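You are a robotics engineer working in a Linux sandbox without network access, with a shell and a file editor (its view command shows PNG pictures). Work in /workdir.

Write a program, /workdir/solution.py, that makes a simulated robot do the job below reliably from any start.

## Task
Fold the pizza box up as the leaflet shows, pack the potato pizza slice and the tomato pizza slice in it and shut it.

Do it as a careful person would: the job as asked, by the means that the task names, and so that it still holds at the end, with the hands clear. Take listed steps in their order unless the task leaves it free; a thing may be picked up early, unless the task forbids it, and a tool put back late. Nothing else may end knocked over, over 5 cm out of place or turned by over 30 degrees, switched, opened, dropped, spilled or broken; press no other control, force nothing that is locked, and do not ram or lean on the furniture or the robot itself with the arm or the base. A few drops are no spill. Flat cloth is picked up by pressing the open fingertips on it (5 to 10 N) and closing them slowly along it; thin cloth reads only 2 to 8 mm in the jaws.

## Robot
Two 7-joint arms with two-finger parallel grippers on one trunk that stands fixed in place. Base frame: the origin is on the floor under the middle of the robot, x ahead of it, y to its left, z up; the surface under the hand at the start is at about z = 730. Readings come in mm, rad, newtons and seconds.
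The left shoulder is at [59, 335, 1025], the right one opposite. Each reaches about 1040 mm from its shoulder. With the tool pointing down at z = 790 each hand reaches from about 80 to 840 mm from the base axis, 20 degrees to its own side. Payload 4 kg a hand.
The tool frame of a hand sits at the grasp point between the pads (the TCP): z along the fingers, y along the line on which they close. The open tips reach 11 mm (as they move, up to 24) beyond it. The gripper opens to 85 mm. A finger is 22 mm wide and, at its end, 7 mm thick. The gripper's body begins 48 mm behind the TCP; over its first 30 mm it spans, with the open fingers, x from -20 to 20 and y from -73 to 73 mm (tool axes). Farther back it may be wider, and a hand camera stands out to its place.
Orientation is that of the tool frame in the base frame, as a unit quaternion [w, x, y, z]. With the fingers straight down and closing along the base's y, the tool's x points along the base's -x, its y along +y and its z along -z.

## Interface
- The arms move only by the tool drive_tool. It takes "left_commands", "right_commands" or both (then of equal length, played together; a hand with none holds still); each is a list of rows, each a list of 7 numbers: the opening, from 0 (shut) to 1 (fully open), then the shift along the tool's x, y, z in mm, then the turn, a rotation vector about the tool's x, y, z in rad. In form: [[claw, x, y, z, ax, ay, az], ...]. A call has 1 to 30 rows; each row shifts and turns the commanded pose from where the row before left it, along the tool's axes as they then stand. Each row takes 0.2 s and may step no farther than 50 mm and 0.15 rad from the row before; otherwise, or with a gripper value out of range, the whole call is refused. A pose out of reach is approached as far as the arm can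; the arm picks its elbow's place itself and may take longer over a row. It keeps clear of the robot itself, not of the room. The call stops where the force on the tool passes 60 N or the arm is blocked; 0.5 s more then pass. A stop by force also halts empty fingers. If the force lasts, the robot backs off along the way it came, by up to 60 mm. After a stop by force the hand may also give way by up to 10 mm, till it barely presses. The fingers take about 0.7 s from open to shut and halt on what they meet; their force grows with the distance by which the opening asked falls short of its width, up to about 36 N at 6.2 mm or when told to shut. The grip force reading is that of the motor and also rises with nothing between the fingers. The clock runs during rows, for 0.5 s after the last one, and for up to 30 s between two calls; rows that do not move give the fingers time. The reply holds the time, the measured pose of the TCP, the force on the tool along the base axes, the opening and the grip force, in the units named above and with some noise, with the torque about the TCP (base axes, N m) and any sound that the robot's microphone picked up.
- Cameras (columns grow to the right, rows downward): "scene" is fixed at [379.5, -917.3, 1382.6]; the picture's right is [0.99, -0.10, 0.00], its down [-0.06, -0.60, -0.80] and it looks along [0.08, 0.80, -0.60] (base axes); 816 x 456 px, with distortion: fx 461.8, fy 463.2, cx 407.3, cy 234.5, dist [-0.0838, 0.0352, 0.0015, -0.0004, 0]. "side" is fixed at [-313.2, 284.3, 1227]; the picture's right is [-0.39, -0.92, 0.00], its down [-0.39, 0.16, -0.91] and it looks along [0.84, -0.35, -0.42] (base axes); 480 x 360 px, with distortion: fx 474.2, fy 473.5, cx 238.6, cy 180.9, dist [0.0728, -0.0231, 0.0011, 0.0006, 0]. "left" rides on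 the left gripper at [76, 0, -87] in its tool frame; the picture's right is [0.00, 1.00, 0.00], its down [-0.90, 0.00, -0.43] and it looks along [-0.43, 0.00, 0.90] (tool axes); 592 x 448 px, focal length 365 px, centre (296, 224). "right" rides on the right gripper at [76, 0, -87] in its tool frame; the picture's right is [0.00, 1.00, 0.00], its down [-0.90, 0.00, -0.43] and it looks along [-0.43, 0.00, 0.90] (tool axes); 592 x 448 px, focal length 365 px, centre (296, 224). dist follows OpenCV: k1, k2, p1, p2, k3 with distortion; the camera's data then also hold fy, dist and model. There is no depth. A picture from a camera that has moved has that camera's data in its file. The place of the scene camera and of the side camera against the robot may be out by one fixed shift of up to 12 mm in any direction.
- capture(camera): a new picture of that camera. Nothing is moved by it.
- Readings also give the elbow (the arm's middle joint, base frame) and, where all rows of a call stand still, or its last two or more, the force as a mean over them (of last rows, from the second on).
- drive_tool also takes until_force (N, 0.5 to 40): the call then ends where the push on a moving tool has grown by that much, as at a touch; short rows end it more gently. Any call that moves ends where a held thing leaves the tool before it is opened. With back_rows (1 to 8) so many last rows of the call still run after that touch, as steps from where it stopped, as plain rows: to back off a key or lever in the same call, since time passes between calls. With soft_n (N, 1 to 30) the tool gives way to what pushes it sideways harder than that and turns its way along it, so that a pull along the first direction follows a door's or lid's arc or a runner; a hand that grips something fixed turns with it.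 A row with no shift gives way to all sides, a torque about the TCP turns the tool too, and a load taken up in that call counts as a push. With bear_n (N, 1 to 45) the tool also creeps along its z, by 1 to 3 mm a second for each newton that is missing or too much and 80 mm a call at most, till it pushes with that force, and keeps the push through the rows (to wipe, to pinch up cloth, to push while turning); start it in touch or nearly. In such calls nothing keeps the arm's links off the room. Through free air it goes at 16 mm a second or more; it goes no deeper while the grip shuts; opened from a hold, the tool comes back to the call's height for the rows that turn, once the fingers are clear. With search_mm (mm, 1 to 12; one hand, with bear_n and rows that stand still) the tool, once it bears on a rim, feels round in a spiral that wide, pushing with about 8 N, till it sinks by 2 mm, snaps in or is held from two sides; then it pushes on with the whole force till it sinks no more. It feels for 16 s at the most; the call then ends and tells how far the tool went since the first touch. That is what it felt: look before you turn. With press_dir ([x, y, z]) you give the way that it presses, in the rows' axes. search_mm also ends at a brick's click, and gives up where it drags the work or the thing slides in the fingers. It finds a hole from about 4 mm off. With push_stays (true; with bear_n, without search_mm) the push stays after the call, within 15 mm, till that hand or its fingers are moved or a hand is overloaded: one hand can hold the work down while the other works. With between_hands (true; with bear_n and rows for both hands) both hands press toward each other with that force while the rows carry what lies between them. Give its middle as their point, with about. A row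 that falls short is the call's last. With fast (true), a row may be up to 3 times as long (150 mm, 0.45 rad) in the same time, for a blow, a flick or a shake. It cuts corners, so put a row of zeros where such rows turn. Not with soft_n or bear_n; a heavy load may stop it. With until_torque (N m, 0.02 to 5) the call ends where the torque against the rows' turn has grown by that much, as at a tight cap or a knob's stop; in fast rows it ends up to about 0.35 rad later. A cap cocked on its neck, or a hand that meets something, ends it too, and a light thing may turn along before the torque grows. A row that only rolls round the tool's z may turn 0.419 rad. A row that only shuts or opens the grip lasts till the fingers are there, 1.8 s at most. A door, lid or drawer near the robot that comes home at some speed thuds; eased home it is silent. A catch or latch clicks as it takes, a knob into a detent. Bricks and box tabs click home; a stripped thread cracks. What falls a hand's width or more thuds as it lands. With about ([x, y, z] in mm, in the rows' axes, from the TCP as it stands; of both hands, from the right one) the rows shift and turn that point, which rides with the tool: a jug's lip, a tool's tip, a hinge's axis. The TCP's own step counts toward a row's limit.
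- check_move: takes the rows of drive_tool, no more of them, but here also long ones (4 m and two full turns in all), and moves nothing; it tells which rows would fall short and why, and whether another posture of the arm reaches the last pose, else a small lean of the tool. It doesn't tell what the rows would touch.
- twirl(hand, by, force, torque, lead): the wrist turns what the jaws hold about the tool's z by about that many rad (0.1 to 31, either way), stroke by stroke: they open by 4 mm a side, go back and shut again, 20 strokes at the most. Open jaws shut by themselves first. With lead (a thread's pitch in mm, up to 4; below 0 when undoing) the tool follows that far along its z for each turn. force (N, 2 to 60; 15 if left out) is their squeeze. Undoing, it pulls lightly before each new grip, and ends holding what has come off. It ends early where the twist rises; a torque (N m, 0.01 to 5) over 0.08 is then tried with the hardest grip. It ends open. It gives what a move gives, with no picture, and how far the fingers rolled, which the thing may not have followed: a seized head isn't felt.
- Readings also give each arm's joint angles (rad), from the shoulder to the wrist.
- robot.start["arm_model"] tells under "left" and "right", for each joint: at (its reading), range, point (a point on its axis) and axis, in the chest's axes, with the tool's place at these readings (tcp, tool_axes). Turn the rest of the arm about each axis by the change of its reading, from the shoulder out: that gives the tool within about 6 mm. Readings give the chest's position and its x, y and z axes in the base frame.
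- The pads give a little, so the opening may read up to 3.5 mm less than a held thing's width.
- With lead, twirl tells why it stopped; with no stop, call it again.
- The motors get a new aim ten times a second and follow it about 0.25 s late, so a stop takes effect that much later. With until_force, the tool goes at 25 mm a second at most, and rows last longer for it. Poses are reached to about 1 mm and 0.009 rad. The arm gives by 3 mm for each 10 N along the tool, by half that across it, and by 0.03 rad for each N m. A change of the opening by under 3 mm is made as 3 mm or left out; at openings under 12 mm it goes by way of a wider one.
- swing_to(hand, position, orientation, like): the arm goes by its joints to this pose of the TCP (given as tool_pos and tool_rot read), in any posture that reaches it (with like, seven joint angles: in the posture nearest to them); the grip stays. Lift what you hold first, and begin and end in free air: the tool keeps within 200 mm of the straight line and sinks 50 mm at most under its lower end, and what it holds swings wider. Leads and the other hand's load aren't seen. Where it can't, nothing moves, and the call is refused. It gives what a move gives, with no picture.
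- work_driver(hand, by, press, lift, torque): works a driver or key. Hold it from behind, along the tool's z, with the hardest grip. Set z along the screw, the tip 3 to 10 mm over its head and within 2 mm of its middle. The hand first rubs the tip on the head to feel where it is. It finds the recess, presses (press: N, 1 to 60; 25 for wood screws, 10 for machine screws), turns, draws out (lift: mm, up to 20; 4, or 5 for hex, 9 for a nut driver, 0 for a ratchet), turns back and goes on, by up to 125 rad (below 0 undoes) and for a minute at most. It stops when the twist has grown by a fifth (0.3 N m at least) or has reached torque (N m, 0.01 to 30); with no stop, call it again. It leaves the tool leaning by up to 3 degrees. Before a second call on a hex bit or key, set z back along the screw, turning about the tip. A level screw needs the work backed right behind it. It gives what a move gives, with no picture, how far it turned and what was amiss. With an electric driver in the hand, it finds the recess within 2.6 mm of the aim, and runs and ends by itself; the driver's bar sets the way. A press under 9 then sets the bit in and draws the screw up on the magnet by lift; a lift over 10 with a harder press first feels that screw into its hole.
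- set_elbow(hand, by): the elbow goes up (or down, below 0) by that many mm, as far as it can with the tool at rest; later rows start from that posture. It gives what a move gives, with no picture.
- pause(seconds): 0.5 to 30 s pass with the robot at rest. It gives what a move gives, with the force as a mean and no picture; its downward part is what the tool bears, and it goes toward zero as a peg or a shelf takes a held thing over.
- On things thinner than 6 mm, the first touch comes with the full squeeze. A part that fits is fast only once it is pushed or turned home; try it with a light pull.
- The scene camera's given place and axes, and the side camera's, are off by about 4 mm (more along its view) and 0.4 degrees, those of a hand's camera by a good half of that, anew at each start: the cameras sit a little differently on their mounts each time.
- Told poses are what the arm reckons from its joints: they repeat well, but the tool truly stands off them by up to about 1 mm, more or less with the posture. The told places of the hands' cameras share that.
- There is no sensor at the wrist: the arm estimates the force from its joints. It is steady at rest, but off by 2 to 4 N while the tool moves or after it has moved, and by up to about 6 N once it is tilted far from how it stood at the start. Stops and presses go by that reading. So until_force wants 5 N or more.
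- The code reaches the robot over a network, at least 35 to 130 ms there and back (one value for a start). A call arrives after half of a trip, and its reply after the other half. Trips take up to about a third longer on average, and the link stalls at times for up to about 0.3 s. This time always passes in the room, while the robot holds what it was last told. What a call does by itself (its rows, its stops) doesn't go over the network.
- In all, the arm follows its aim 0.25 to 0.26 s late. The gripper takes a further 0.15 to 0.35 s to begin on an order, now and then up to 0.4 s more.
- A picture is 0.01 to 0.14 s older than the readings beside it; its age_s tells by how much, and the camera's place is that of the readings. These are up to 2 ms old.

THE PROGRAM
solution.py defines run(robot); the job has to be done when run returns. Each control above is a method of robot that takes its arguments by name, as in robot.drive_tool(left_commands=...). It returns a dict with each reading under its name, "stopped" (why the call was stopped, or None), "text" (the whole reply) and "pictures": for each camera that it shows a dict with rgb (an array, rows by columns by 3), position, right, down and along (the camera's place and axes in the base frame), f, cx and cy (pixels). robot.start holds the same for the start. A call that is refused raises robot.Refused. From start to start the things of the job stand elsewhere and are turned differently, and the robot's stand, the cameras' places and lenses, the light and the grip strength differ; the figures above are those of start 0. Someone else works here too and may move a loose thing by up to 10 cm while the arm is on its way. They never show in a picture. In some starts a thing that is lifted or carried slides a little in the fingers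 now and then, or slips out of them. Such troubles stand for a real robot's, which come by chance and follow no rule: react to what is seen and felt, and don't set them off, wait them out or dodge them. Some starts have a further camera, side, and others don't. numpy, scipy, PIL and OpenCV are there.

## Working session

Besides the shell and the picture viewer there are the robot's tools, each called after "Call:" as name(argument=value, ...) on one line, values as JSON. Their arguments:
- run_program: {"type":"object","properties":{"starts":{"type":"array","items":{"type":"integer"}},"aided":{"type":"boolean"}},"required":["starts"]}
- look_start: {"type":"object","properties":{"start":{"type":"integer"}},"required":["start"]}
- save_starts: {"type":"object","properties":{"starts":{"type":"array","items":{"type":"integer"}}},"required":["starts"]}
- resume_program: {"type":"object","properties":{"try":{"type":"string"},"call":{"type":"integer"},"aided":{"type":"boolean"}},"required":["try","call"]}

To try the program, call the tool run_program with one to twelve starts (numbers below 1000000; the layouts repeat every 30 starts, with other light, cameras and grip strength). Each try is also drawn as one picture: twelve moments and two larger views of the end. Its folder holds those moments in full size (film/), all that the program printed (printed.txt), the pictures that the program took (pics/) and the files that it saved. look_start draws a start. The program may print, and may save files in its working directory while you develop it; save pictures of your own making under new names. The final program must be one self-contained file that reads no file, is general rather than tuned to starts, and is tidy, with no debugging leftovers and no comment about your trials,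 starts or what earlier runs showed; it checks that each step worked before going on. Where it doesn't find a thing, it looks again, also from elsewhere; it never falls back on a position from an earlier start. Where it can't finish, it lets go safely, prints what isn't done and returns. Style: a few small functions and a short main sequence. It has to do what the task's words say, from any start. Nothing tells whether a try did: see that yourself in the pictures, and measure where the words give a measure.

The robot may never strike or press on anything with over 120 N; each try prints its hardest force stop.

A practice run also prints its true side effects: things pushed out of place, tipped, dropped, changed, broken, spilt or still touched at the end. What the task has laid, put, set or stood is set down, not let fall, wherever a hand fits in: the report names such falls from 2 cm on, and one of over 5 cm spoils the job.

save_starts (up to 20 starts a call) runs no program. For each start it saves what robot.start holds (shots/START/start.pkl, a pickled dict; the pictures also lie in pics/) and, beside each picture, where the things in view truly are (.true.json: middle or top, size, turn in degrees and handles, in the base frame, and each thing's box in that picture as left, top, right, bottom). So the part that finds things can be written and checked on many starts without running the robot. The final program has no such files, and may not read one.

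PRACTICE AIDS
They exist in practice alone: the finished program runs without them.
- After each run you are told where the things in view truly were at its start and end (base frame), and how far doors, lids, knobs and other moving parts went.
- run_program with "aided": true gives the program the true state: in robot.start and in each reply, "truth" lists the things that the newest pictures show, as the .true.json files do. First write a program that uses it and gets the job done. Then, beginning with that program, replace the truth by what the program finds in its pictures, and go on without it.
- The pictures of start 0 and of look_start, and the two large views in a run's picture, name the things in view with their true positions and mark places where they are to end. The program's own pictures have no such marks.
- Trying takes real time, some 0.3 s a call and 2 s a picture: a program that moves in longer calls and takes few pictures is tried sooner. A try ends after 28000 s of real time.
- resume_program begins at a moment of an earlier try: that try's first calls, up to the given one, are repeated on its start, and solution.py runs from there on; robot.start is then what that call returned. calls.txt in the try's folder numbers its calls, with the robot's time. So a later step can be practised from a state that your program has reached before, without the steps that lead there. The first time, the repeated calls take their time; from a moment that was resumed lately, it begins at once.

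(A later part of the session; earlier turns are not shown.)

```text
truly, at the end (base frame, mm): pizza box middle [406.0, -268.0, 731.0], turned 175.0 degrees; potato pizza slice middle [371.0, -269.0, 745.0], turned -8.0 degrees; pizza box inside top [406.0, -270.0, 733.0], turned 175.0 degrees; tomato pizza slice middle [442.0, -276.0, 745.0], turned -6.0 degrees; pizza box wall top middle [415.0, -180.0, 782.0], turned to 88.1 degrees (shut 90.0, open 0.0); pizza box front wall middle [415.0, -177.0, 757.0], turned to 89.4 degrees (shut 90.0, open 0.0); pizza box inner wall middle [414.0, -184.0, 757.0], turned to 91.1 degrees (shut 90.0, open 0.0); pizza box lid flap middle [414.0, -188.0, 754.0], turned to 85.1 degrees (shut 90.0, open 0.0); pizza box left front ear middle [472.0, -186.0, 757.0], turned to 89.6 degrees (shut 90.0, open 0.0); pizza box right front ear middle [358.0, -175.0, 757.0], turned to 89.6 degrees (shut 90.0, open 0.0); pizza box lid middle [406.0, -275.0, 778.0], turned to 94.6 degrees (shut 90.0, open 0.0); pizza box left lid wing middle [488.0, -281.0, 759.0], turned to 87.9 degrees (shut 90.0, open 0.0); pizza box right lid wing middle [324.0, -265.0, 759.0], turned to 87.9 degrees (shut 90.0, open 0.0); pizza box left side middle [493.0, -276.0, 757.0], turned to 89.6 degrees (shut 90.0, open 0.0); pizza box right side middle [320.0, -260.0, 757.0], turned to 89.6 degrees (shut 90.0, open 0.0); pizza box back wall middle [398.0, -360.0, 757.0], turned to 87.6 degrees (shut 90.0, open 0.0)
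truly, parts that move: pizza box left side turns from 90 (shut) to 0 (open) degrees: 0 at the start, 0 to 142.8 on the way, 89.6 at the end; pizza box left back ear turns from 90 (shut) to 0 (open) degrees: 0 at the start, -17 to 162.1 on the way, 89.6 at the end; pizza box back wall turns from 90 (shut) to 0 (open) degrees: -0 at the start, -1.2 to 90.5 on the way, 87.6 at the end; pizza box left front ear turns from 90 (shut) to 0 (open) degrees: -0 at the start, -17 to 161.2 on the way, 89.6 at the end; pizza box inner wall turns from 90 (shut) to 0 (open) degrees: 0 at the start, 0 to 151.4 on the way, 91.1 at the end; pizza box front wall turns from 90 (shut) to 0 (open) degrees: -0 at the start, -0.3 to 91.3 on the way, 89.4 at the end; pizza box wall top turns from 90 (shut) to 0 (open) degrees: -0 at the start, -0.6 to 90.5 on the way, 88.1 at the end; pizza box left lid wing turns from 90 (shut) to 0 (open) degrees: 0 at the start, -0.2 to 147 on the way, 87.9 at the end

start 106: the program ran to its end; ended at 613 s after 276 calls; force stops 0; side effects: none; picture: runs/076_start106/film.png
truly, at the start (base frame, mm): pizza box middle [359.0, -224.0, 731.0], turned -157.0 degrees; potato pizza slice middle [598.0, 166.0, 754.0], turned 168.0 degrees; pizza box inside top [359.0, -226.0, 733.0], turned -157.0 degrees; tomato pizza slice middle [511.0, 188.0, 754.0], turned 163.0 degrees; small serving board middle [554.0, 177.0, 736.0], turned 166.0 degrees; pizza box left lid wing middle [544.0, -397.0, 731.0], turned to 0.0 degrees (shut 90.0, open 0.0); pizza box left back ear middle [507.0, -287.0, 731.0], turned to 0.0 degrees (shut 90.0, open 0.0); pizza box lid middle [449.0, -434.0, 731.0], turned to 0.0 degrees (shut 90.0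, open 0.0); pizza box back wall middle [405.0, -331.0, 731.0], turned to -0.0 degrees (shut 90.0, open 0.0); pizza box leaflet middle [726.0, -257.0, 863.0], turned -98.0 degrees; pizza box lid flap middle [491.0, -532.0, 731.0], turned to 0.0 degrees (shut 90.0, open 0.0); pizza box left front ear middle [415.0, -72.0, 731.0], turned to -0.0 degrees (shut 90.0, open 0.0); pizza box right lid wing middle [357.0, -477.0, 731.0], turned to 0.0 degrees (shut 90.0, open 0.0); pizza box left side middle [461.0, -180.0, 731.0], turned to 0.0 degrees (shut 90.0, open 0.0); pizza box right back ear middle [302.0, -375.0, 731.0], turned to 0.0 degrees (shut 90.0, open 0.0); pizza box right side middle [256.0, -268.0, 731.0], turned to 0.0 degrees (shut 90.0, open 0.0)
truly, at the end (base frame, mm): pizza box middle [430.0, -236.0, 731.0], turned 178.0 degrees; potato pizza slice middle [395.0, -237.0, 745.0], turned 178.0 degrees; pizza box inside top [430.0, -237.0, 733.0], turned 178.0 degrees; tomato pizza slice middle [466.0, -240.0, 745.0], turned 178.0 degrees; pizza box wall top middle [434.0, -147.0, 782.0], turned to 89.9 degrees (shut 90.0, open 0.0); pizza box front wall middle [434.0, -144.0, 757.0], turned to 89.5 degrees (shut 90.0, open 0.0); pizza box inner wall middle [434.0, -151.0, 757.0], turned to 89.9 degrees (shut 90.0, open 0.0); pizza box lid flap middle [433.0, -155.0, 755.0], turned to 84.5 degrees (shut 90.0, open 0.0); pizza box right front ear middle [376.0, -145.0, 757.0], turned to 89.6 degrees (shut 90.0, open 0.0); pizza box left front ear middle [491.0, -150.0, 757.0], turned to 89.6 degrees (shut 90.0, open 0.0); pizza box lid middle [430.0, -243.0, 778.0], turned to 94.5 degrees (shut 90.0, open 0.0); pizza box right lid wing middle [347.0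, -237.0, 759.0], turned to 87.9 degrees (shut 90.0, open 0.0); pizza box left lid wing middle [513.0, -243.0, 759.0], turned to 87.9 degrees (shut 90.0, open 0.0); pizza box right side middle [344.0, -232.0, 757.0], turned to 89.6 degrees (shut 90.0, open 0.0); pizza box left side middle [517.0, -239.0, 757.0], turned to 89.6 degrees (shut 90.0, open 0.0); pizza box back wall middle [427.0, -328.0, 757.0], turned to 87.6 degrees (shut 90.0, open 0.0)
truly, parts that move: pizza box left lid wing turns from 90 (shut) to 0 (open) degrees: 0 at the start, 0 to 146.6 on the way, 87.9 at the end; pizza box left back ear turns from 90 (shut) to 0 (open) degrees: 0 at the start, -16.6 to 162.3 on the way, 89.4 at the end; pizza box lid turns from 90 (shut) to 0 (open) degrees: 0 at the start, -0.7 to 94.5 on the way, 94.5 at the end; pizza box back wall turns from 90 (shut) to 0 (open) degrees: -0 at the start, -1.7 to 90.6 on the way, 87.6 at the end; pizza box lid flap turns from 90 (shut) to 0 (open) degrees: 0 at the start, -53.4 to 107.1 on the way, 84.5 at the end; pizza box left front ear turns from 90 (shut) to 0 (open) degrees: -0 at the start, -16.6 to 160.6 on the way, 89.6 at the end; pizza box right lid wing turns from 90 (shut) to 0 (open) degrees: 0 at the start, 0 to 145.9 on the way, 87.9 at the end; pizza box left side turns from 90 (shut) to 0 (open) degrees: 0 at the start, 0 to 142.6 on the way, 89.6 at the end

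start 107: the program ran to its end; ended at 638 s after 288 calls; force stops 0; side effects: none; picture: runs/076_start107/film.png
truly, at the start (base frame, mm): pizza box middle [422.0, -81.0, 731.0], turned 165.0 degrees; potato pizza slice middle [475.0, 308.0, 754.0], turned -158.0 degrees; pizza box inside top [422.0, -83.0, 733.0], turned 165.0 degrees; tomato pizza slice middle [390.0, 278.0, 754.0], turned -163.0 degrees; small serving board middle [432.0, 293.0, 736.0], turned -160.0 degrees; pizza box back wall middle [392.0, -194.0, 731.0], turned to -0.0 degrees (shut 90.0, open 0.0); pizza box left side middle [530.0, -110.0, 731.0], turned to 0.0 degrees (shut 90.0, open 0.0); pizza box left back ear middle [500.0, -222.0, 731.0], turned to 0.0 degrees (shut 90.0, open 0.0); pizza box leaflet middle [703.0, -111.0, 863.0], turned -86.0 degrees; pizza box right side middle [314.0, -53.0, 731.0], turned to 0.0 degrees (shut 90.0, open 0.0); pizza box right back ear middle [284.0, -165.0, 731.0], turned to 0.0 degrees (shut 90.0, open 0.0); pizza box front wall middle [452.0, 31.0, 731.0], turned to -0.0 degrees (shut 90.0, open 0.0); pizza box lid middle [364.0, -302.0, 731.0], turned to 0.0 degrees (shut 90.0, open 0.0); pizza box left front ear middle [560.0, 4.0, 731.0], turned to -0.0 degrees (shut 90.0, open 0.0); pizza box wall top middle [459.0, 59.0, 731.0], turned to -0.0 degrees (shut 90.0, open 0.0); pizza box left lid wing middle [461.0, -331.0, 731.0], turned to 0.0 degrees (shut 90.0, open 0.0)
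truly, at the end (base frame, mm): pizza box middle [437.0, -213.0, 731.0], turned 175.0 degrees; potato pizza slice middle [403.0, -213.0, 745.0], turned 173.0 degrees; pizza box inside top [437.0, -215.0, 733.0], turned 175.0 degrees; tomato pizza slice middle [472.0, -219.0, 745.0], turned 174.0 degrees; pizza box wall top middle [445.0, -125.0, 782.0], turned to 82.9 degrees (shut 90.0, open 0.0); pizza box inner wall middle [445.0, -128.0, 758.0], turned to 97.2 degrees (shut 90.0, open 0.0); pizza box front wall middle [445.0, -122.0, 757.0], turned to 89.5 degrees (shut 90.0, open 0.0); pizza box lid flap middle [444.0, -133.0, 756.0], turned to 84.4 degrees (shut 90.0, open 0.0); pizza box left front ear middle [502.0, -130.0, 757.0], turned to 89.6 degrees (shut 90.0, open 0.0); pizza box right front ear middle [388.0, -120.0, 757.0], turned to 89.6 degrees (shut 90.0, open 0.0); pizza box lid middle [436.0, -220.0, 779.0], turned to 94.2 degrees (shut 90.0, open 0.0); pizza box left lid wing middle [519.0, -225.0, 759.0], turned to 87.9 degrees (shut 90.0, open 0.0); pizza box right lid wing middle [354.0, -210.0, 759.0], turned to 87.9 degrees (shut 90.0, open 0.0); pizza box left side middle [523.0, -221.0, 757.0], turned to 89.5 degrees (shut 90.0, open 0.0); pizza box right side middle [351.0, -205.0, 757.0], turned to 89.5 degrees (shut 90.0, open 0.0); pizza box back wall middle [429.0, -305.0, 757.0], turned to 87.6 degrees (shut 90.0, open 0.0)
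truly, parts that move: pizza box back wall turns from 90 (shut) to 0 (open) degrees: -0 at the start, -1.8 to 90.5 on the way, 87.6 at the end; pizza box left side turns from 90 (shut) to 0 (open) degrees: 0 at the start, 0 to 141.8 on the way, 89.5 at the end; pizza box left back ear turns from 90 (shut) to 0 (open) degrees: 0 at the start, -14.4 to 161.8 on the way, 89.4 at the end; pizza box right side turns from 90 (shut) to 0 (open) degrees: 0 at the start, 0 to 142.3 on the way, 89.5 at the end; pizza box right back ear turns from 90 (shut) to 0 (open) degrees: 0 at the start, -16 to 159.7 on the way, 89.4 at the end; pizza box front wall turns from 90 (shut) to 0 (open) degrees: -0 at the start, -0.2 to 90.6 on the way, 89.5 at the end; pizza box lid turns from 90 (shut) to 0 (open) degrees: 0 at the start, -0.2 to 94.2 on the way, 94.2 at the end; pizza box left front ear turns from 90 (shut) to 0 (open) degrees: -0 at the start, -14.5 to 160.9 on the way, 89.6 at the end

start 108: the program ran to its end; ended at 764 s after 367 calls; force stops 0; side effects: none; picture: runs/076_start108/film.png
truly, at the start (base frame, mm): pizza box middle [440.0, -203.0, 731.0], turned 153.0 degrees; potato pizza slice middle [494.0, 187.0, 754.0], turned -118.0 degrees; pizza box inside top [439.0, -204.0, 733.0], turned 153.0 degrees; tomato pizza slice middle [449.0, 109.0, 754.0], turned -123.0 degrees; small serving board middle [472.0, 148.0, 736.0], turned -120.0 degrees; pizza box left side middle [540.0, -253.0, 731.0], turned to 0.0 degrees (shut 90.0, open 0.0); pizza box left front ear middle [592.0, -148.0, 731.0], turned to -0.0 degrees (shut 90.0, open 0.0); pizza box front wall middle [492.0, -98.0, 731.0], turned to -0.0 degrees (shut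 90.0, open 0.0); pizza box wall top middle [505.0, -73.0, 731.0], turned to -0.0 degrees (shut 90.0, open 0.0); pizza box leaflet middle [742.0, -214.0, 863.0], turned -111.0 degrees; pizza box inner wall middle [517.0, -48.0, 731.0], turned to 0.0 degrees (shut 90.0, open 0.0); pizza box left back ear middle [487.0, -357.0, 731.0], turned to 0.0 degrees (shut 90.0, open 0.0); pizza box back wall middle [387.0, -307.0, 731.0], turned to -0.0 degrees (shut 90.0, open 0.0); pizza box right side middle [340.0, -153.0, 731.0], turned to 0.0 degrees (shut 90.0, open 0.0); pizza box right front ear middle [393.0, -48.0, 731.0], turned to -0.0 degrees (shut 90.0, open 0.0); pizza box right back ear middle [288.0, -257.0, 731.0], turned to 0.0 degrees (shut 90.0, open 0.0)
truly, at the end (base frame, mm): pizza box middle [444.0, -212.0, 731.0], turned 172.0 degrees; potato pizza slice middle [410.0, -207.0, 745.0], turned -8.0 degrees; pizza box inside top [443.0, -214.0, 733.0], turned 172.0 degrees; tomato pizza slice middle [479.0, -219.0, 745.0], turned -8.0 degrees; pizza box wall top middle [456.0, -125.0, 782.0], turned to 86.8 degrees (shut 90.0, open 0.0); pizza box front wall middle [456.0, -121.0, 757.0], turned to 89.4 degrees (shut 90.0, open 0.0); pizza box inner wall middle [455.0, -128.0, 757.0], turned to 92.6 degrees (shut 90.0, open 0.0); pizza box lid flap middle [455.0, -133.0, 755.0], turned to 85.2 degrees (shut 90.0, open 0.0); pizza box right front ear middle [399.0, -117.0, 757.0], turned to 89.6 degrees (shut 90.0, open 0.0); pizza box left front ear middle [513.0, -133.0, 757.0], turned to 89.6 degrees (shut 90.0, open 0.0); pizza box lid middle [443.0, -219.0, 779.0], turned to 94.3 degrees (shut 90.0, open 0.0); pizza box right lid wing middle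 [361.0, -205.0, 759.0], turned to 87.9 degrees (shut 90.0, open 0.0); pizza box left lid wing middle [525.0, -228.0, 759.0], turned to 87.9 degrees (shut 90.0, open 0.0); pizza box right side middle [358.0, -200.0, 757.0], turned to 89.8 degrees (shut 90.0, open 0.0); pizza box left side middle [530.0, -224.0, 757.0], turned to 89.6 degrees (shut 90.0, open 0.0); pizza box back wall middle [431.0, -304.0, 757.0], turned to 87.6 degrees (shut 90.0, open 0.0)
truly, parts that move: pizza box left side turns from 90 (shut) to 0 (open) degrees: 0 at the start, 0 to 142.5 on the way, 89.6 at the end; pizza box left front ear turns from 90 (shut) to 0 (open) degrees: -0 at the start, -16.3 to 162 on the way, 89.6 at the end; pizza box front wall turns from 90 (shut) to 0 (open) degrees: -0 at the start, -0.2 to 91.1 on the way, 89.4 at the end; pizza box wall top turns from 90 (shut) to 0 (open) degrees: -0 at the start, -1.3 to 90.4 on the way, 86.8 at the end; pizza box inner wall turns from 90 (shut) to 0 (open) degrees: 0 at the start, 0 to 150.7 on the way, 92.6 at the end; pizza box left back ear turns from 90 (shut) to 0 (open) degrees: 0 at the start, -16.3 to 163.9 on the way, 89.5 at the end; pizza box back wall turns from 90 (shut) to 0 (open) degrees: -0 at the start, -1.5 to 90.5 on the way, 87.6 at the end; pizza box right side turns from 90 (shut) to 0 (open) degrees: 0 at the start, 0 to 143.1 on the way, 89.8 at the end

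start 109: the program ran to its end; ended at 620 s after 278 calls; force stops 0; side effects: none; picture: runs/076_start109/film.png
truly, at the start (base frame, mm): pizza box middle [390.0, -150.0, 731.0], turned 172.0 degrees; potato pizza slice middle [475.0, 126.0, 754.0], turned 112.0 degrees; pizza box inside top [390.0, -152.0, 733.0], turned 172.0 degrees; tomato pizza slice middle [444.0, 211.0, 754.0], turned 107.0 degrees; pizza box left side middle [501.0, -167.0, 731.0], turned to 0.0 degrees (shut 90.0, open 0.0); pizza box leaflet middle [658.0, -316.0, 863.0], turned -84.0 degrees; pizza box left front ear middle [518.0, -50.0, 731.0], turned to -0.0 degrees (shut 90.0, open 0.0); pizza box left back ear middle [484.0, -282.0, 731.0], turned to 0.0 degrees (shut 90.0, open 0.0); small serving board middle [459.0, 169.0, 736.0], turned 110.0 degrees; pizza box front wall middle [407.0, -35.0, 731.0], turned to -0.0 degrees (shut 90.0, open 0.0); pizza box back wall middle [373.0, -266.0, 731.0], turned to -0.0 degrees (shut 90.0, open 0.0); pizza box wall top middle [411.0, -7.0, 731.0], turned to -0.0 degrees (shut 90.0, open 0.0); pizza box inner wall middle [415.0, 21.0, 731.0], turned to 0.0 degrees (shut 90.0, open 0.0); pizza box left lid wing middle [457.0, -394.0, 731.0], turned to 0.0 degrees (shut 90.0, open 0.0); pizza box right side middle [280.0, -134.0, 731.0], turned to 0.0 degrees (shut 90.0, open 0.0); pizza box right front ear middle [297.0, -18.0, 731.0], turned to -0.0 degrees (shut 90.0, open 0.0)
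truly, at the end (base frame, mm): pizza box middle [387.0, -301.0, 731.0], turned 176.0 degrees; potato pizza slice middle [353.0, -303.0, 745.0], turned 176.0 degrees; pizza box inside top [387.0, -303.0, 733.0], turned 176.0 degrees; tomato pizza slice middle [422.0, -307.0, 745.0], turned 176.0 degrees; pizza box wall top middle [393.0, -213.0, 782.0], turned to 86.7 degrees (shut 90.0, open 0.0); pizza box front wall middle [394.0, -210.0, 757.0], turned to 89.5 degrees (shut 90.0, open 0.0); pizza box inner wall middle [393.0, -216.0, 757.0], turned to 93.8 degrees (shut 90.0, open 0.0); pizza box lid flap middle [393.0, -221.0, 754.0], turned to 83.6 degrees (shut 90.0, open 0.0); pizza box left front ear middle [451.0, -217.0, 757.0], turned to 89.6 degrees (shut 90.0, open 0.0); pizza box right front ear middle [336.0, -209.0, 757.0], turned to 89.6 degrees (shut 90.0, open 0.0); pizza box lid middle [387.0, -308.0, 778.0], turned to 94.6 degrees (shut 90.0, open 0.0); pizza box left lid wing middle [470.0, -311.0, 759.0], turned to 87.9 degrees (shut 90.0, open 0.0); pizza box right lid wing middle [305.0, -300.0, 759.0], turned to 87.9 degrees (shut 90.0, open 0.0); pizza box left side middle [474.0, -307.0, 757.0], turned to 89.6 degrees (shut 90.0, open 0.0); pizza box right side middle [301.0, -295.0, 757.0], turned to 89.6 degrees (shut 90.0, open 0.0); pizza box back wall middle [381.0, -394.0, 757.0], turned to 87.6 degrees (shut 90.0, open 0.0)
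truly, parts that move: pizza box left side turns from 90 (shut) to 0 (open) degrees: 0 at the start, 0 to 142.7 on the way, 89.6 at the end; pizza box left front ear turns from 90 (shut) to 0 (open) degrees: -0 at the start, -16.9 to 162.6 on the way, 89.6 at the end; pizza box left back ear turns from 90 (shut) to 0 (open) degrees: 0 at the start, -16.9 to 162.3 on the way, 89.5 at the end; pizza box front wall turns from 90 (shut) to 0 (open) degrees: -0 at the start, -0.3 to 90.6 on the way, 89.5 at the end; pizza box back wall turns from 90 (shut) to 0 (open) degrees: -0 at the start, -0.9 to 90.6 on the way, 87.6 at the end; pizza box wall top turns from 90 (shut) to 0 (open) degrees: -0 at the start, -1.4 to 91 on the way, 86.7 at the end; pizza box inner wall turns from 90 (shut) to 0 (open) degrees: 0 at the start, 0 to 152 on the way, 93.8 at the end; pizza box left lid wing turns from 90 (shut) to 0 (open) degrees: 0 at the start, -0.2 to 146.8 on the way, 87.9 at the end

start 110: the program ran to its end; ended at 648 s after 313 calls; force stops 0; side effects: none; picture: runs/076_start110/film.png
truly, at the start (base frame, mm): pizza box middle [463.0, -88.0, 731.0], turned -167.0 degrees; potato pizza slice middle [658.0, 297.0, 754.0], turned -146.0 degrees; pizza box inside top [463.0, -90.0, 733.0], turned -167.0 degrees; tomato pizza slice middle [582.0, 248.0, 754.0], turned -151.0 degrees; small serving board middle [620.0, 272.0, 736.0], turned -148.0 degrees; pizza box right side middle [354.0, -113.0, 731.0], turned to 0.0 degrees (shut 90.0, open 0.0); pizza box back wall middle [489.0, -202.0, 731.0], turned to -0.0 degrees (shut 90.0, open 0.0); pizza box front wall middle [437.0, 26.0, 731.0], turned to -0.0 degrees (shut 90.0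, open 0.0); pizza box left side middle [572.0, -64.0, 731.0], turned to 0.0 degrees (shut 90.0, open 0.0); pizza box right back ear middle [380.0, -226.0, 731.0], turned to 0.0 degrees (shut 90.0, open 0.0); pizza box wall top middle [431.0, 53.0, 731.0], turned to -0.0 degrees (shut 90.0, open 0.0); pizza box right front ear middle [328.0, 2.0, 731.0], turned to -0.0 degrees (shut 90.0, open 0.0); pizza box left back ear middle [598.0, -177.0, 731.0], turned to 0.0 degrees (shut 90.0, open 0.0); pizza box left front ear middle [546.0, 51.0, 731.0], turned to -0.0 degrees (shut 90.0, open 0.0); pizza box inner wall middle [425.0, 80.0, 731.0], turned to 0.0 degrees (shut 90.0, open 0.0); pizza box lid middle [514.0, -311.0, 731.0], turned to 0.0 degrees (shut 90.0, open 0.0)
truly, at the end (base frame, mm): pizza box middle [438.0, -171.0, 731.0], turned 179.0 degrees; potato pizza slice middle [402.0, -173.0, 745.0], turned -4.0 degrees; pizza box inside top [438.0, -172.0, 733.0], turned 179.0 degrees; tomato pizza slice middle [472.0, -178.0, 745.0], turned -1.0 degrees; pizza box wall top middle [439.0, -82.0, 782.0], turned to 83.6 degrees (shut 90.0, open 0.0); pizza box inner wall middle [439.0, -86.0, 758.0], turned to 95.6 degrees (shut 90.0, open 0.0); pizza box front wall middle [439.0, -79.0, 757.0], turned to 89.5 degrees (shut 90.0, open 0.0); pizza box lid flap middle [439.0, -91.0, 754.0], turned to 85.2 degrees (shut 90.0, open 0.0); pizza box right front ear middle [382.0, -82.0, 757.0], turned to 89.6 degrees (shut 90.0, open 0.0); pizza box left front ear middle [496.0, -83.0, 757.0], turned to 89.6 degrees (shut 90.0, open 0.0); pizza box lid middle [438.0, -178.0, 778.0], turned to 94.6 degrees (shut 90.0, open 0.0); pizza box right lid wing middle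 [355.0, -174.0, 759.0], turned to 87.9 degrees (shut 90.0, open 0.0); pizza box right side middle [351.0, -170.0, 757.0], turned to 89.6 degrees (shut 90.0, open 0.0); pizza box left lid wing middle [520.0, -176.0, 759.0], turned to 87.9 degrees (shut 90.0, open 0.0); pizza box left side middle [524.0, -172.0, 757.0], turned to 89.6 degrees (shut 90.0, open 0.0); pizza box back wall middle [436.0, -263.0, 757.0], turned to 87.6 degrees (shut 90.0, open 0.0)
truly, parts that move: pizza box right side turns from 90 (shut) to 0 (open) degrees: 0 at the start, 0 to 140.8 on the way, 89.6 at the end; pizza box back wall turns from 90 (shut) to 0 (open) degrees: -0 at the start, -1.7 to 90.5 on the way, 87.6 at the end; pizza box front wall turns from 90 (shut) to 0 (open) degrees: -0 at the start, -0.2 to 94.4 on the way, 89.5 at the end; pizza box left side turns from 90 (shut) to 0 (open) degrees: 0 at the start, 0 to 141.5 on the way, 89.6 at the end; pizza box right back ear turns from 90 (shut) to 0 (open) degrees: 0 at the start, -12.4 to 161.7 on the way, 89.7 at the end; pizza box wall top turns from 90 (shut) to 0 (open) degrees: -0 at the start, -1.4 to 86.9 on the way, 83.6 at the end; pizza box right front ear turns from 90 (shut) to 0 (open) degrees: -0 at the start, -12.4 to 162.2 on the way, 89.6 at the end; pizza box left back ear turns from 90 (shut) to 0 (open) degrees: 0 at the start, -13.8 to 163.9 on the way, 89.7 at the end

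start 111: the program ran to its end; ended at 674 s after 317 calls; force stops 0; side effects: none; picture: runs/076_start111/film.png
truly, at the start (base frame, mm): pizza box middle [520.0, -71.0, 731.0], turned 154.0 degrees; potato pizza slice middle [640.0, 263.0, 754.0], turned -162.0 degrees; pizza box inside top [519.0, -73.0, 733.0], turned 154.0 degrees; tomato pizza slice middle [553.0, 238.0, 754.0], turned -167.0 degrees; small serving board middle [596.0, 250.0, 736.0], turned -164.0 degrees; pizza box back wall middle [469.0, -176.0, 731.0], turned to -0.0 degrees (shut 90.0, open 0.0); pizza box right front ear middle [472.0, 83.0, 731.0], turned to -0.0 degrees (shut 90.0, open 0.0); pizza box left back ear middle [569.0, -225.0, 731.0], turned to 0.0 degrees (shut 90.0, open 0.0); pizza box left side middle [620.0, -120.0, 731.0], turned to 0.0 degrees (shut 90.0, open 0.0); pizza box inner wall middle [596.0, 84.0, 731.0], turned to 0.0 degrees (shut 90.0, open 0.0); pizza box wall top middle [584.0, 59.0, 731.0], turned to -0.0 degrees (shut 90.0, open 0.0); pizza box lid middle [420.0, -276.0, 731.0], turned to 0.0 degrees (shut 90.0, open 0.0); pizza box right back ear middle [369.0, -127.0, 731.0], turned to 0.0 degrees (shut 90.0, open 0.0); pizza box left lid wing middle [509.0, -324.0, 731.0], turned to 0.0 degrees (shut 90.0, open 0.0); pizza box front wall middle [571.0, 34.0, 731.0], turned to -0.0 degrees (shut 90.0, open 0.0); pizza box right side middle [420.0, -22.0, 731.0], turned to 0.0 degrees (shut 90.0, open 0.0)
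truly, at the end (base frame, mm): pizza box middle [444.0, -168.0, 731.0], turned 177.0 degrees; potato pizza slice middle [409.0, -170.0, 745.0], turned 176.0 degrees; pizza box inside top [444.0, -170.0, 733.0], turned 177.0 degrees; tomato pizza slice middle [480.0, -176.0, 745.0], turned 177.0 degrees; pizza box wall top middle [448.0, -80.0, 782.0], turned to 80.9 degrees (shut 90.0, open 0.0); pizza box inner wall middle [448.0, -83.0, 758.0], turned to 99.0 degrees (shut 90.0, open 0.0); pizza box front wall middle [449.0, -76.0, 757.0], turned to 89.6 degrees (shut 90.0, open 0.0); pizza box lid flap middle [448.0, -88.0, 756.0], turned to 84.7 degrees (shut 90.0, open 0.0); pizza box left front ear middle [506.0, -83.0, 757.0], turned to 89.6 degrees (shut 90.0, open 0.0); pizza box right front ear middle [391.0, -77.0, 757.0], turned to 89.6 degrees (shut 90.0, open 0.0); pizza box lid middle [444.0, -175.0, 779.0], turned to 94.1 degrees (shut 90.0, open 0.0); pizza box left lid wing middle [526.0, -177.0, 759.0], turned to 87.9 degrees (shut 90.0, open 0.0); pizza box right lid wing middle [361.0, -168.0, 759.0], turned to 87.9 degrees (shut 90.0, open 0.0); pizza box left side middle [531.0, -173.0, 757.0], turned to 89.5 degrees (shut 90.0, open 0.0); pizza box right side middle [357.0, -164.0, 757.0], turned to 89.5 degrees (shut 90.0, open 0.0); pizza box back wall middle [439.0, -261.0, 757.0], turned to 87.6 degrees (shut 90.0, open 0.0)
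truly, parts that move: pizza box back wall turns from 90 (shut) to 0 (open) degrees: -0 at the start, -2.2 to 90.5 on the way, 87.6 at the end; pizza box right front ear turns from 90 (shut) to 0 (open) degrees: -0 at the start, -14.4 to 163.1 on the way, 89.6 at the end; pizza box left back ear turns from 90 (shut) to 0 (open) degrees: 0 at the start, -16.2 to 161.9 on the way, 89.7 at the end; pizza box left side turns from 90 (shut) to 0 (open) degrees: 0 at the start, 0 to 142.4 on the way, 89.5 at the end; pizza box inner wall turns from 90 (shut) to 0 (open) degrees: 0 at the start, 0 to 152 on the way, 99 at the end; pizza box wall top turns from 90 (shut) to 0 (open) degrees: -0 at the start, -1.6 to 83.2 on the way, 80.9 at the end; pizza box lid turns from 90 (shut) to 0 (open) degrees: 0 at the start, -0.2 to 94.1 on the way, 94.1 at the end; pizza box right back ear turns from 90 (shut) to 0 (open) degrees: 0 at the start, -14.4 to 165.1 on the way, 89.7 at the end
```

```bash
cd /workdir && for d in runs/076_start*; do echo "## $d: $(cat $d/printed.txt | head -3)"; grep -E "^== (hold|find|watch)|^   !" $d/log.txt | sed -E 's/pic [0-9]+ call [0-9]+ //; s/ rel None//; s/== //' | tr '\n' ';' | cut -c1-900; echo; done
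```

```text
## runs/076_start100: 
   ! stopped in row 6 (left hand): the held thing left the tool;   ! stopped in row 5 (left hand): the held thing left the tool;   ! heard: click, click;find 0.86 pot at 486,18,34,51;find 0.69 pot at 486,18,34,51;hold True 0.67 g2.3 slid 0;watch same;hold True 0.54 g3.1 slid 0;hold True 0.56 g2.5 slid 2;find 0.80 pot at 350,-301,22,84;find 0.67 tom at 420,74,34,45;find 0.89 tom at 418,74,34,45;hold True 0.79 g1.4 slid 0;watch same;hold True 0.74 g1.9 slid 0;hold True 0.69 g2.1 slid 2;find 0.99 tom at 423,-306,22,84;   ! stopped in row 1 (right hand): the held thing left the tool;   ! stopped in row 3 (right hand): the held thing left the tool;

## runs/076_start101: 
   ! stopped in row 13 (left hand): the held thing left the tool;   ! heard: click, click;find 0.63 pot at 654,272,34,75;find 0.67 pot at 652,272,34,75;hold True 0.79 g1.4 slid 0;watch same;hold True 0.67 g1.4 slid 0;hold True 0.69 g0.9 slid 0;find 0.82 pot at 401,-173,22,90;find 0.77 tom at 572,302,34,69;find 0.93 tom at 572,302,34,69;hold True 0.82 g1.7 slid 0;watch same;hold True 0.76 g1.2 slid 0;hold True 0.68 g1.1 slid 2;find 0.96 tom at 475,-177,22,90;

## runs/076_start102: 
   ! heard: click, click;find 0.83 pot at 448,92,34,189;find 0.64 pot at 448,92,34,189;hold True 0.53 g2.5 slid 2;watch same;hold True 0.63 g2.4 slid 2;hold True 0.59 g2.8 slid 2;find 0.77 pot at 397,-223,22,267;find 0.96 tom at 434,180,34,3;find 1.01 tom at 434,180,34,3;hold True 0.70 g1.1 slid 2;watch same;hold True 0.72 g1.3 slid 0;hold True 0.61 g1.4 slid 2;find 0.93 tom at 470,-228,22,84;

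## runs/076_start103: 
   ! heard: click, click;find 0.73 pot at 368,210,34,261;find 0.64 pot at 368,210,34,261;hold True 0.75 g2.1 slid 0;watch same;hold True 0.59 g1.5 slid 0;hold True 0.59 g1.5 slid 0;find 0.80 pot at 402,-228,22,267;find 0.68 tom at 280,230,34,75;find 0.88 tom at 280,230,34,75;hold True 0.77 g1.8 slid 0;watch same;hold True 0.73 g0.8 slid 0;hold True 0.65 g1.2 slid 2;find 0.94 tom at 472,-236,22,87;   ! stopped in row 1 (right hand): the held thing left the tool;   ! stopped in row 3 (right hand): the held thing left the tool;

## runs/076_start104: 
   ! stopped in row 22 (left hand): the held thing left the tool;   ! heard: click, click;find 0.68 pot at 448,26,34,321;find 0.64 pot at 448,26,34,321;hold True 0.82 g1.2 slid 0;watch same;hold True 0.64 g1.6 slid 0;hold True 0.62 g1.1 slid 0;find 0.75 pot at 380,-251,22,84;find 0.96 tom at 506,92,34,135;find 0.87 tom at 506,92,34,135;hold True 0.84 g1.3 slid 0;watch same;hold True 0.69 g1.3 slid 2;hold True 0.59 g0.6 slid 0;find 0.87 tom at 449,-257,22,264;   ! stopped in row 3 (right hand): the held thing left the tool;

## runs/076_start105: 
   ! heard: click, click;find 0.90 pot at 380,196,34,147;find 0.71 pot at 380,196,34,147;hold True 0.67 g2.0 slid 0;watch same;hold True 0.56 g2.0 slid 0;hold True 0.52 g1.5 slid 0;find 0.73 pot at 370,-270,22,267;find 1.04 tom at 324,126,34,138;find 0.98 tom at 324,126,34,138;hold True 0.72 g0.8 slid 4;watch same;hold True 0.74 g1.3 slid 0;hold True 0.59 g1.4 slid 2;find 0.97 tom at 442,-279,22,264;

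## runs/076_start106: 
   ! heard: click, click;find 0.70 pot at 594,166,34,78;find 0.68 pot at 594,166,34,78;hold True 0.79 g1.6 slid 0;watch same;hold True 0.68 g1.5 slid 0;hold True 0.64 g1.5 slid 0;find 0.74 pot at 391,-237,22,87;find 0.83 tom at 510,190,34,252;find 0.92 tom at 510,188,34,252;hold True 0.81 g0.9 slid 0;watch same;hold True 0.79 g1.8 slid 0;hold True 0.73 g1.6 slid 0;find 0.97 tom at 467,-240,22,267;

## runs/076_start107: 
   ! stopped in row 7 (right hand): the held thing left the tool;   ! heard: click, click;find 0.74 pot at 474,306,34,114;find 0.69 pot at 474,306,34,114;hold True 0.78 g2.4 slid 0;watch same;hold True 0.65 g2.5 slid 0;hold True 0.65 g1.9 slid 0;find 0.74 pot at 400,-215,22,87;find 0.95 tom at 392,276,34,108;find 0.91 tom at 390,276,34,108;hold True 0.81 g1.7 slid 0;watch same;hold True 0.71 g1.4 slid 2;hold True 0.60 g1.2 slid 0;find 0.95 tom at 474,-222,22,87;   ! stopped in row 1 (right hand): the held thing left the tool;

## runs/076_start108: 
   ! heard: click, click;find 0.75 pot at 496,186,34,153;find 0.57 pot at 494,186,34,153;hold True 0.77 g1.3 slid 0;watch same;hold True 0.48 g1.3 slid 0;hold True 0.51 g1.9 slid 0;find 0.68 pot at 412,-209,34,264;find 0.55 pot at 410,-213,22,264;hold True 0.71 g1.6 slid 0;watch same;hold True 0.61 g0.8 slid 2;hold True 0.68 g1.5 slid 0;find 0.70 pot at 412,-207,34,261;find 0.54 pot at 410,-213,22,261;hold True 0.73 g1.7 slid 0;watch same;hold True 0.70 g1.0 slid 0;hold True 0.78 g1.4 slid 0;find 0.65 pot at 412,-203,34,264;find 0.51 pot at 412,-209,22,264;hold True 0.71 g1.5 slid 0;watch same;hold True 0.67 g1.7 slid 0;hold True 0.75 g1.9 slid 0;find 0.65 pot at 412,-209,22,264;find 1.07 tom at 450,112,34,327;find 0.94 tom at 450,112,34,327;hold True 0.84 g1.5 slid 0;watch same;hold True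 0.72 g0.8 slid 2;hold True 0.60 g1.0 slid 2;find 0.93 tom at 478,-221,22,81;   ! stopped in row 1 (r

## runs/076_start109: 
   ! stopped in row 10 (left hand): the held thing left the tool;   ! heard: click, click;find 0.81 pot at 476,128,34,201;find 0.67 pot at 476,128,34,201;hold True 0.71 g1.6 slid 0;watch same;hold True 0.67 g1.4 slid 0;hold True 0.62 g0.9 slid 0;find 0.81 pot at 353,-303,22,264;find 0.79 tom at 444,212,34,18;find 0.92 tom at 444,212,34,18;hold True 0.79 g0.9 slid 0;watch same;hold True 0.69 g1.5 slid 2;hold True 0.59 g1.7 slid 2;find 0.91 tom at 420,-309,22,87;   ! stopped in row 1 (right hand): the held thing left the tool;

## runs/076_start110: 
   ! heard: click, click;find 0.65 pot at 656,296,34,129;find 0.59 pot at 656,298,34,129;   ! stopped in row 5 (left hand): the held thing left the tool;hold True 0.84 g1.9 slid 0;watch same;hold True 0.73 g1.3 slid 0;hold True 0.63 g1.8 slid 0;find 0.73 pot at 405,-176,22,270;find 1.05 tom at 584,248,34,120;find 0.99 tom at 584,248,34,120;hold True 0.84 g1.7 slid 0;watch same;hold True 0.83 g1.1 slid 0;hold True 0.70 g1.7 slid 0;   ! stopped in row 3 (left hand): the held thing left the tool;hold True 0.70 g1.9 slid 0;find 0.99 tom at 471,-179,22,270;   ! stopped in row 1 (right hand): the held thing left the tool;   ! stopped in row 1 (right hand): the held thing left the tool;

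## runs/076_start111: 
   ! heard: click, click;find 0.63 pot at 638,262,34,111;find 0.61 pot at 638,262,34,111;hold True 0.76 g2.1 slid 0;watch same;hold True 0.71 g1.7 slid 0;hold True 0.67 g1.6 slid 0;find 0.80 pot at 408,-173,22,90;find 0.88 tom at 554,238,34,102;find 0.85 tom at 554,240,34,102;hold True 0.78 g1.2 slid 0;watch same;hold True 0.75 g1.5 slid 0;hold True 0.71 g0.9 slid 0;find 0.86 tom at 482,-179,22,87;   ! stopped in row 1 (right hand): the held thing left the tool;
```

```bash
cd /workdir && for s in 108 110 111; do echo "## $s"; grep -E "^== (inspect|calib|survey)" runs/076_start$s/log.txt | cut -c1-220; done
```

```text
## 108
== survey call 15 pic 8 real 31 at 440,-201,153 mis 0.008 err  :: j7 -1.9 -1.6
== inspect call 23 pic 10 real 77 at 435,-210,165 mis 0.003 err  :: j7 -2.2 -1.7
== inspect call 31 pic 12 real 98 at 435,-211,169 mis 0.003 err  :: j7 -2.2 -1.7
== calibrate call 40 pic 18 real 122 at 436,-210,170 mis 0.003 err  :: j7 -2.1 -1.7
== inspect call 55 pic 20 real 199 at 435,-213,169 mis 0.005 err  :: s+=73 j7 -2.1 -1.8
== inspect call 72 pic 22 real 297 at 441,-209,169 mis 0.009 err  :: s+=74 s-=73 j7 -2.1 -1.9
== inspect call 84 pic 24 real 368 at 442,-211,170 mis 0.005 err  :: s+=68 e++=86 s-=68 e-+=86 j7 -2.1 -1.8
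== inspect call 96 pic 26 real 439 at 442,-211,170 mis 0.002 err  :: s+=70 e++=86 e+-=86 s-=70 e-+=86 e--=86 j7 -2.1 -1.8
== inspect call 115 pic 28 real 518 at 442,-213,169 mis 0.003 err  :: inner=79 s+=70 e++=86 e+-=86 s-=70 e-+=86 e--=86 j7 -2.0 -1.8
== inspect call 145 pic 30 real 680 at 443,-213,169 mis 0.003 err  :: front=91 top=85 inner=95 s+=89 e++=86 e+-=86 s-=90 e-+=86 e--=86 j7 -2.0 -1.7
== inspect call 153 pic 32 real 700 at 440,-210,172 mis 0.003 err  :: front=92 top=85 inner=95 s+=90 e++=86 e+-=86 s-=90 e-+=86 e--=86 j7 -2.1 -1.6
== inspect call 161 pic 34 real 720 at 439,-210,172 mis 0.003 err  :: front=91 top=85 inner=95 s+=89 e++=86 e+-=86 s-=90 e-+=86 e--=86 j7 -2.1 -1.6
== inspect call 179 pic 36 real 833 at 442,-211,173 mis 0.003 err  :: front=92 top=85 inner=95 back=38 lid=15 s+=89 e++=86 e+-=85 s-=90 e-+=86 e--=86 j7 -2.1 -1.6
== inspect call 192 pic 38 real 945 at 442,-212,173 mis 0.003 err  :: front=92 top=85 inner=95 back=37 lid=14 flap=-9 s+=89 e++=86 e+-=85 s-=90 w-=86 e-+=86 e--=86 j7 -2.1 -1.6
== inspect call 205 pic 40 real 1049 at 444,-212,172 mis 0.003 err  :: front=92 top=85 inner=95 back=37 lid=13 flap=-9 s+=89 w+=86 e++=86 e+-=85 s-=90 w-=86 e-+=86 e--=86 j7 -2.1 -1.6
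== inspect call 216 pic 42 real 1112 at 445,-213,172 mis 0.003 err  :: front=92 top=85 inner=95 back=26 lid=15 flap=59 s+=89 w+=85 e++=86 e+-=84 s-=90 w-=86 e-+=86 e--=86 j7 -2.1 -1.5
== inspect call 237 pic 51 real 1201 at 445,-213,172 mis 0.003 err  :: front=92 top=85 inner=95 back=25 lid=16 flap=59 s+=89 w+=85 e++=86 e+-=83 s-=90 w-=86 e-+=86 e--=86 j7 -2.0 -1.5
== inspect call 258 pic 60 real 1286 at 445,-213,172 mis 0.003 err  :: front=92 top=85 inner=95 back=25 lid=16 flap=59 s+=89 w+=85 e++=86 e+-=83 s-=90 w-=86 e-+=86 e--=86 j7 -2.0 -1.5
== inspect call 279 pic 69 real 1361 at 445,-213,172 mis 0.003 err  :: front=92 top=85 inner=95 back=25 lid=16 flap=59 s+=89 w+=85 e++=86 e+-=83 s-=90 w-=86 e-+=86 e--=86 j7 -2.0 -1.5
== inspect call 300 pic 78 real 1433 at 445,-213,172 mis 0.003 err  :: front=92 top=85 inner=95 back=25 lid=15 flap=59 s+=90 w+=85 e++=86 e+-=83 s-=90 w-=87 e-+=86 e--=86 j7 -2.0 -1.5
== inspect call 323 pic 88 real 1526 at 445,-213,172 mis 0.003 err  :: front=92 top=85 inner=95 back=25 lid=16 flap=59 s+=90 w+=85 e++=86 e+-=83 s-=90 w-=86 e-+=86 e--=86 j7 -2.0 -1.5
== inspect call 367 pic 101 real 1729 at 444,-211,172 mis 0.066 err  :: front=93 top=85 inner=95 back=95 lid=80 flap=59 s+=90 w+=85 e++=86 e+-=83 s-=90 w-=86 e-+=85 e--=86 j7 -2.2 -1.5
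## 110
== survey call 15 pic 8 real 36 at 463,-89,193 mis 0.001 err  :: j7 -1.9 -1.6
== inspect call 23 pic 10 real 86 at 464,-91,188 mis 0.002 err  :: j7 -2.1 -2.0
== inspect call 31 pic 12 real 109 at 464,-92,185 mis 0.002 err  :: j7 -2.1 -2.0
== inspect call 39 pic 14 real 131 at 463,-91,182 mis 0.002 err  :: j7 -2.1 -2.0
== calibrate call 48 pic 20 real 155 at 463,-91,182 mis 0.002 err  :: j7 -2.2 -1.8
== inspect call 63 pic 22 real 224 at 462,-95,182 mis 0.002 err  :: j7 -2.2 -1.9
== inspect call 78 pic 24 real 293 at 462,-100,181 mis 0.002 err  :: s+=73 j7 -2.2 -1.8
== inspect call 95 pic 26 real 380 at 464,-99,181 mis 0.002 err  :: s+=73 s-=73 j7 -2.2 -1.8
== inspect call 107 pic 28 real 441 at 465,-99,181 mis 0.002 err  :: s+=68 e++=86 s-=68 e-+=86 j7 -2.2 -1.8
== inspect call 119 pic 30 real 503 at 466,-99,181 mis 0.002 err  :: s+=69 e++=86 e+-=86 s-=69 e-+=86 e--=86 j7 -2.1 -1.8
== inspect call 138 pic 32 real 584 at 467,-99,181 mis 0.003 err  :: inner=80 s+=69 e++=86 e+-=86 s-=69 e-+=86 e--=86 j7 -2.1 -1.8
== inspect call 168 pic 34 real 726 at 469,-102,180 mis 0.003 err  :: front=92 top=85 inner=95 s+=89 e++=86 e+-=86 s-=90 e-+=86 e--=86 j7 -2.1 -1.8
== inspect call 176 pic 36 real 752 at 440,-161,179 mis 0.003 err  :: front=91 top=85 inner=95 s+=89 e++=86 e+-=86 s-=90 e-+=86 e--=86 j7 -2.2 -1.7
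== inspect call 184 pic 38 real 771 at 433,-168,179 mis 0.003 err  :: front=91 top=85 inner=95 s+=89 e++=86 e+-=86 s-=90 e-+=86 e--=85 j7 -2.2 -1.6
== inspect call 202 pic 40 real 887 at 435,-170,180 mis 0.003 err  :: front=91 top=85 inner=95 back=39 lid=15 s+=89 e++=86 e+-=85 s-=90 e-+=86 e--=85 j7 -2.2 -1.6
== inspect call 215 pic 42 real 990 at 436,-170,180 mis 0.003 err  :: front=91 top=85 inner=95 back=39 lid=15 flap=-22 s+=89 e++=86 e+-=85 s-=90 w-=89 e-+=86 e--=85 j7 -2.1 -1.6
== inspect call 228 pic 44 real 1091 at 437,-170,180 mis 0.003 err  :: front=91 top=85 inner=95 back=38 lid=15 flap=-21 s+=89 w+=87 e++=86 e+-=85 s-=90 w-=89 e-+=86 e--=85 j7 -2.1 -1.6
== inspect call 240 pic 46 real 1160 at 438,-172,179 mis 0.003 err  :: front=90 top=85 inner=95 back=29 lid=15 flap=59 s+=89 w+=88 e++=86 e+-=86 s-=90 w-=89 e-+=86 e--=85 j7 -2.1 -1.5
== inspect call 262 pic 55 real 1246 at 438,-171,179 mis 0.003 err  :: front=91 top=85 inner=95 back=29 lid=15 flap=59 s+=89 w+=88 e++=86 e+-=85 s-=90 w-=89 e-+=86 e--=85 j7 -2.1 -1.5
== inspect call 287 pic 66 real 1345 at 438,-171,179 mis 0.003 err  :: front=91 top=85 inner=95 back=29 lid=15 flap=59 s+=89 w+=88 e++=86 e+-=85 s-=90 w-=89 e-+=86 e--=85 j7 -2.1 -1.5
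== inspect call 313 pic 69 real 1453 at 438,-172,179 mis 0.005 err  :: front=92 top=85 inner=95 back=94 lid=91 flap=92 s+=90 w+=89 e++=85 e+-=86 s-=91 w-=89 e-+=86 e--=86 j7 -2.1 -1.5
## 111
== survey call 15 pic 8 real 40 at 520,-71,154 mis 0.001 err  :: j7 -1.9 -1.6
== inspect call 23 pic 10 real 91 at 500,-85,166 mis 0.002 err  :: j7 -2.0 -2.1
== inspect call 31 pic 12 real 115 at 496,-88,170 mis 0.003 err  :: j7 -2.0 -2.1
== inspect call 39 pic 14 real 136 at 494,-89,171 mis 0.002 err  :: j7 -2.0 -2.1
== calibrate call 48 pic 20 real 162 at 495,-89,171 mis 0.002 err  :: j7 -1.8 -2.1
== inspect call 63 pic 22 real 234 at 495,-93,171 mis 0.002 err  :: s+=5 j7 -1.9 -2.1
== inspect call 78 pic 24 real 305 at 494,-98,170 mis 0.003 err  :: s+=73 j7 -1.9 -2.1
== inspect call 95 pic 26 real 399 at 499,-96,170 mis 0.003 err  :: s+=73 s-=74 j7 -1.9 -2.1
== inspect call 107 pic 28 real 463 at 500,-97,170 mis 0.002 err  :: s+=69 e++=86 s-=69 e-+=86 j7 -1.8 -2.0
== inspect call 119 pic 30 real 529 at 501,-97,170 mis 0.003 err  :: s+=70 e++=86 e+-=86 s-=70 e-+=86 e--=86 j7 -1.8 -2.0
== inspect call 138 pic 32 real 615 at 502,-97,170 mis 0.003 err  :: inner=80 s+=70 e++=86 e+-=86 s-=70 e-+=86 e--=86 j7 -1.8 -1.9
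== inspect call 168 pic 34 real 761 at 505,-96,171 mis 0.003 err  :: front=91 top=85 inner=95 s+=89 e++=86 e+-=86 s-=90 e-+=86 e--=86 j7 -1.9 -2.0
== inspect call 176 pic 36 real 790 at 453,-158,175 mis 0.003 err  :: front=91 top=85 inner=95 s+=89 e++=86 e+-=86 s-=90 e-+=86 e--=86 j7 -2.2 -1.7
== inspect call 184 pic 38 real 817 at 442,-167,177 mis 0.003 err  :: front=90 top=85 inner=95 s+=89 e++=86 e+-=86 s-=90 e-+=86 e--=86 j7 -2.2 -1.7
== inspect call 192 pic 40 real 840 at 441,-167,177 mis 0.003 err  :: front=90 top=85 inner=95 s+=89 e++=86 e+-=86 s-=90 e-+=86 e--=86 j7 -2.2 -1.7
== inspect call 210 pic 42 real 956 at 443,-167,178 mis 0.017 err  :: front=91 top=85 inner=95 back=38 lid=16 s+=89 e++=86 e+-=86 s-=89 e-+=86 e--=86 j7 -2.1 -1.6
== inspect call 223 pic 44 real 1052 at 443,-168,178 mis 0.021 err  :: front=91 top=85 inner=95 back=38 lid=14 flap=-13 s+=89 e++=86 e+-=86 s-=89 w-=88 e-+=86 e--=85 j7 -2.1 -1.6
== inspect call 236 pic 46 real 1155 at 445,-168,177 mis 0.003 err  :: front=91 top=85 inner=95 back=38 lid=13 flap=-12 s+=89 w+=86 e++=86 e+-=85 s-=89 w-=88 e-+=86 e--=85 j7 -2.1 -1.6
== inspect call 248 pic 48 real 1221 at 445,-170,177 mis 0.003 err  :: front=90 top=85 inner=95 back=26 lid=16 flap=59 s+=89 w+=87 e++=86 e+-=85 s-=89 w-=89 e-+=86 e--=85 j7 -2.1 -1.6
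== inspect call 269 pic 57 real 1303 at 445,-170,177 mis 0.003 err  :: front=91 top=85 inner=95 back=26 lid=16 flap=59 s+=89 w+=87 e++=86 e+-=84 s-=89 w-=88 e-+=86 e--=84 j7 -2.1 -1.6
== inspect call 292 pic 67 real 1387 at 445,-170,177 mis 0.003 err  :: front=91 top=85 inner=95 back=26 lid=16 flap=59 s+=89 w+=87 e++=86 e+-=85 s-=89 w-=88 e-+=86 e--=86 j7 -2.0 -1.6
== inspect call 317 pic 70 real 1495 at 444,-168,178 mis 0.005 err  :: front=91 top=85 inner=95 back=94 lid=91 flap=92 s+=90 w+=89 e++=86 e+-=85 s-=90 w-=89 e-+=85 e--=86 j7 -2.1 -1.5
```

```bash
cd /workdir && cat dv.py && grep -n "== find\|== slices" runs/076_start108/log.txt
```

```text
import pickle,glob,sys
from core import *
np.set_printoptions(suppress=True,precision=1,linewidth=200)
SH={'left side':('side',-1),'right side':('side',1),'left front ear':('ear',-1,-1),'right front ear':('ear',1,-1),'left back ear':('ear',-1,1),'right back ear':('ear',1,1),'front wall':'front','wall top':'top','inner wall':'inner','back wall':'back','lid':'lid','left lid wing':('wing',-1),'right lid wing':('wing',1),'lid flap':'flap'}
def load(run):
    P=pickle.load(open(glob.glob(f'runs/{run}*/views.pkl')[0],'rb'))
    for p in P: p['rgb']=cv2.imdecode(p['png'],1)[...,::-1].copy()
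    return P
def view(p,mount=None): return View(p,p['mount'].copy() if mount is None else mount,p['width'])
def tbox(p):
    T=p['truth']; t=T['pizza box']; return Box(*t['centre'][:2],t['yaw']%360).changed({v:T['pizza box '+k]['now'] for k,v in SH.items() if 'pizza box '+k in T})
def draw(p,box=None,reach=3,v=None):
    v=v or view(p); im=p['rgb'][...,::-1].copy()
    if box is not None:
        for o in box.outlines().values(): cv2.polylines(im,[np.round(v.project(o)*8).astype(np.int32)],True,(255,0,0),1,cv2.LINE_AA,3)
        for q in v.find_edges(box,reach)[2]: cv2.circle(im,tuple(np.round(q).astype(int).tolist()),2,(0,0,255),-1)
    return im
def sheet(ims,cols,scale=1,name='v/m.png'):
    h=max(i.shape[0] for i in ims); w=max(i.shape[1] for i in ims); W=np.zeros((h*((len(ims)+cols-1)//cols),w*cols,3),np.uint8)
    for k,i in enumerate(ims): W[k//cols*h:k//cols*h+i.shape[0],k%cols*w:k%cols*w+i.shape[1]]=i if i.ndim==3 else i[...,None]
    cv2.imwrite(name,cv2.resize(W,None,fx=scale,fy=scale,interpolation=cv2.INTER_AREA))
if __name__=='__main__':
    P=load(sys.argv[1]); ims=[]
    for a in sys.argv[3:]:
        p=P[int(a)]; im=draw(p,tbox(p) if 'pizza box' in p['truth'] else None); cv2.putText(im,a,(4,20),0,.7,(0,255,255),2); ims.append(im)
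    c=int(sys.argv[2]); sheet(ims,c,min(1,1500/592/c))
7:== slices 1.55 pot at 496,186,34,153 0.50 tom at 450,112,34,327
183:== find pic 43 call 218 0.75 pot at 496,186,34,153
185:== find pic 44 call 220 0.57 pot at 494,186,34,153
202:== find pic 52 call 239 0.68 pot at 412,-209,34,264
204:== find pic 53 call 241 0.55 pot at 410,-213,22,264
221:== find pic 61 call 260 0.70 pot at 412,-207,34,261
223:== find pic 62 call 262 0.54 pot at 410,-213,22,261
240:== find pic 70 call 281 0.65 pot at 412,-203,34,264
242:== find pic 71 call 283 0.51 pot at 412,-209,22,264
259:== find pic 79 call 302 0.65 pot at 412,-209,22,264
261:== find pic 80 call 304 1.07 tom at 450,112,34,327
263:== find pic 81 call 306 0.94 tom at 450,112,34,327
280:== find pic 89 call 325 0.93 tom at 478,-221,22,81
```

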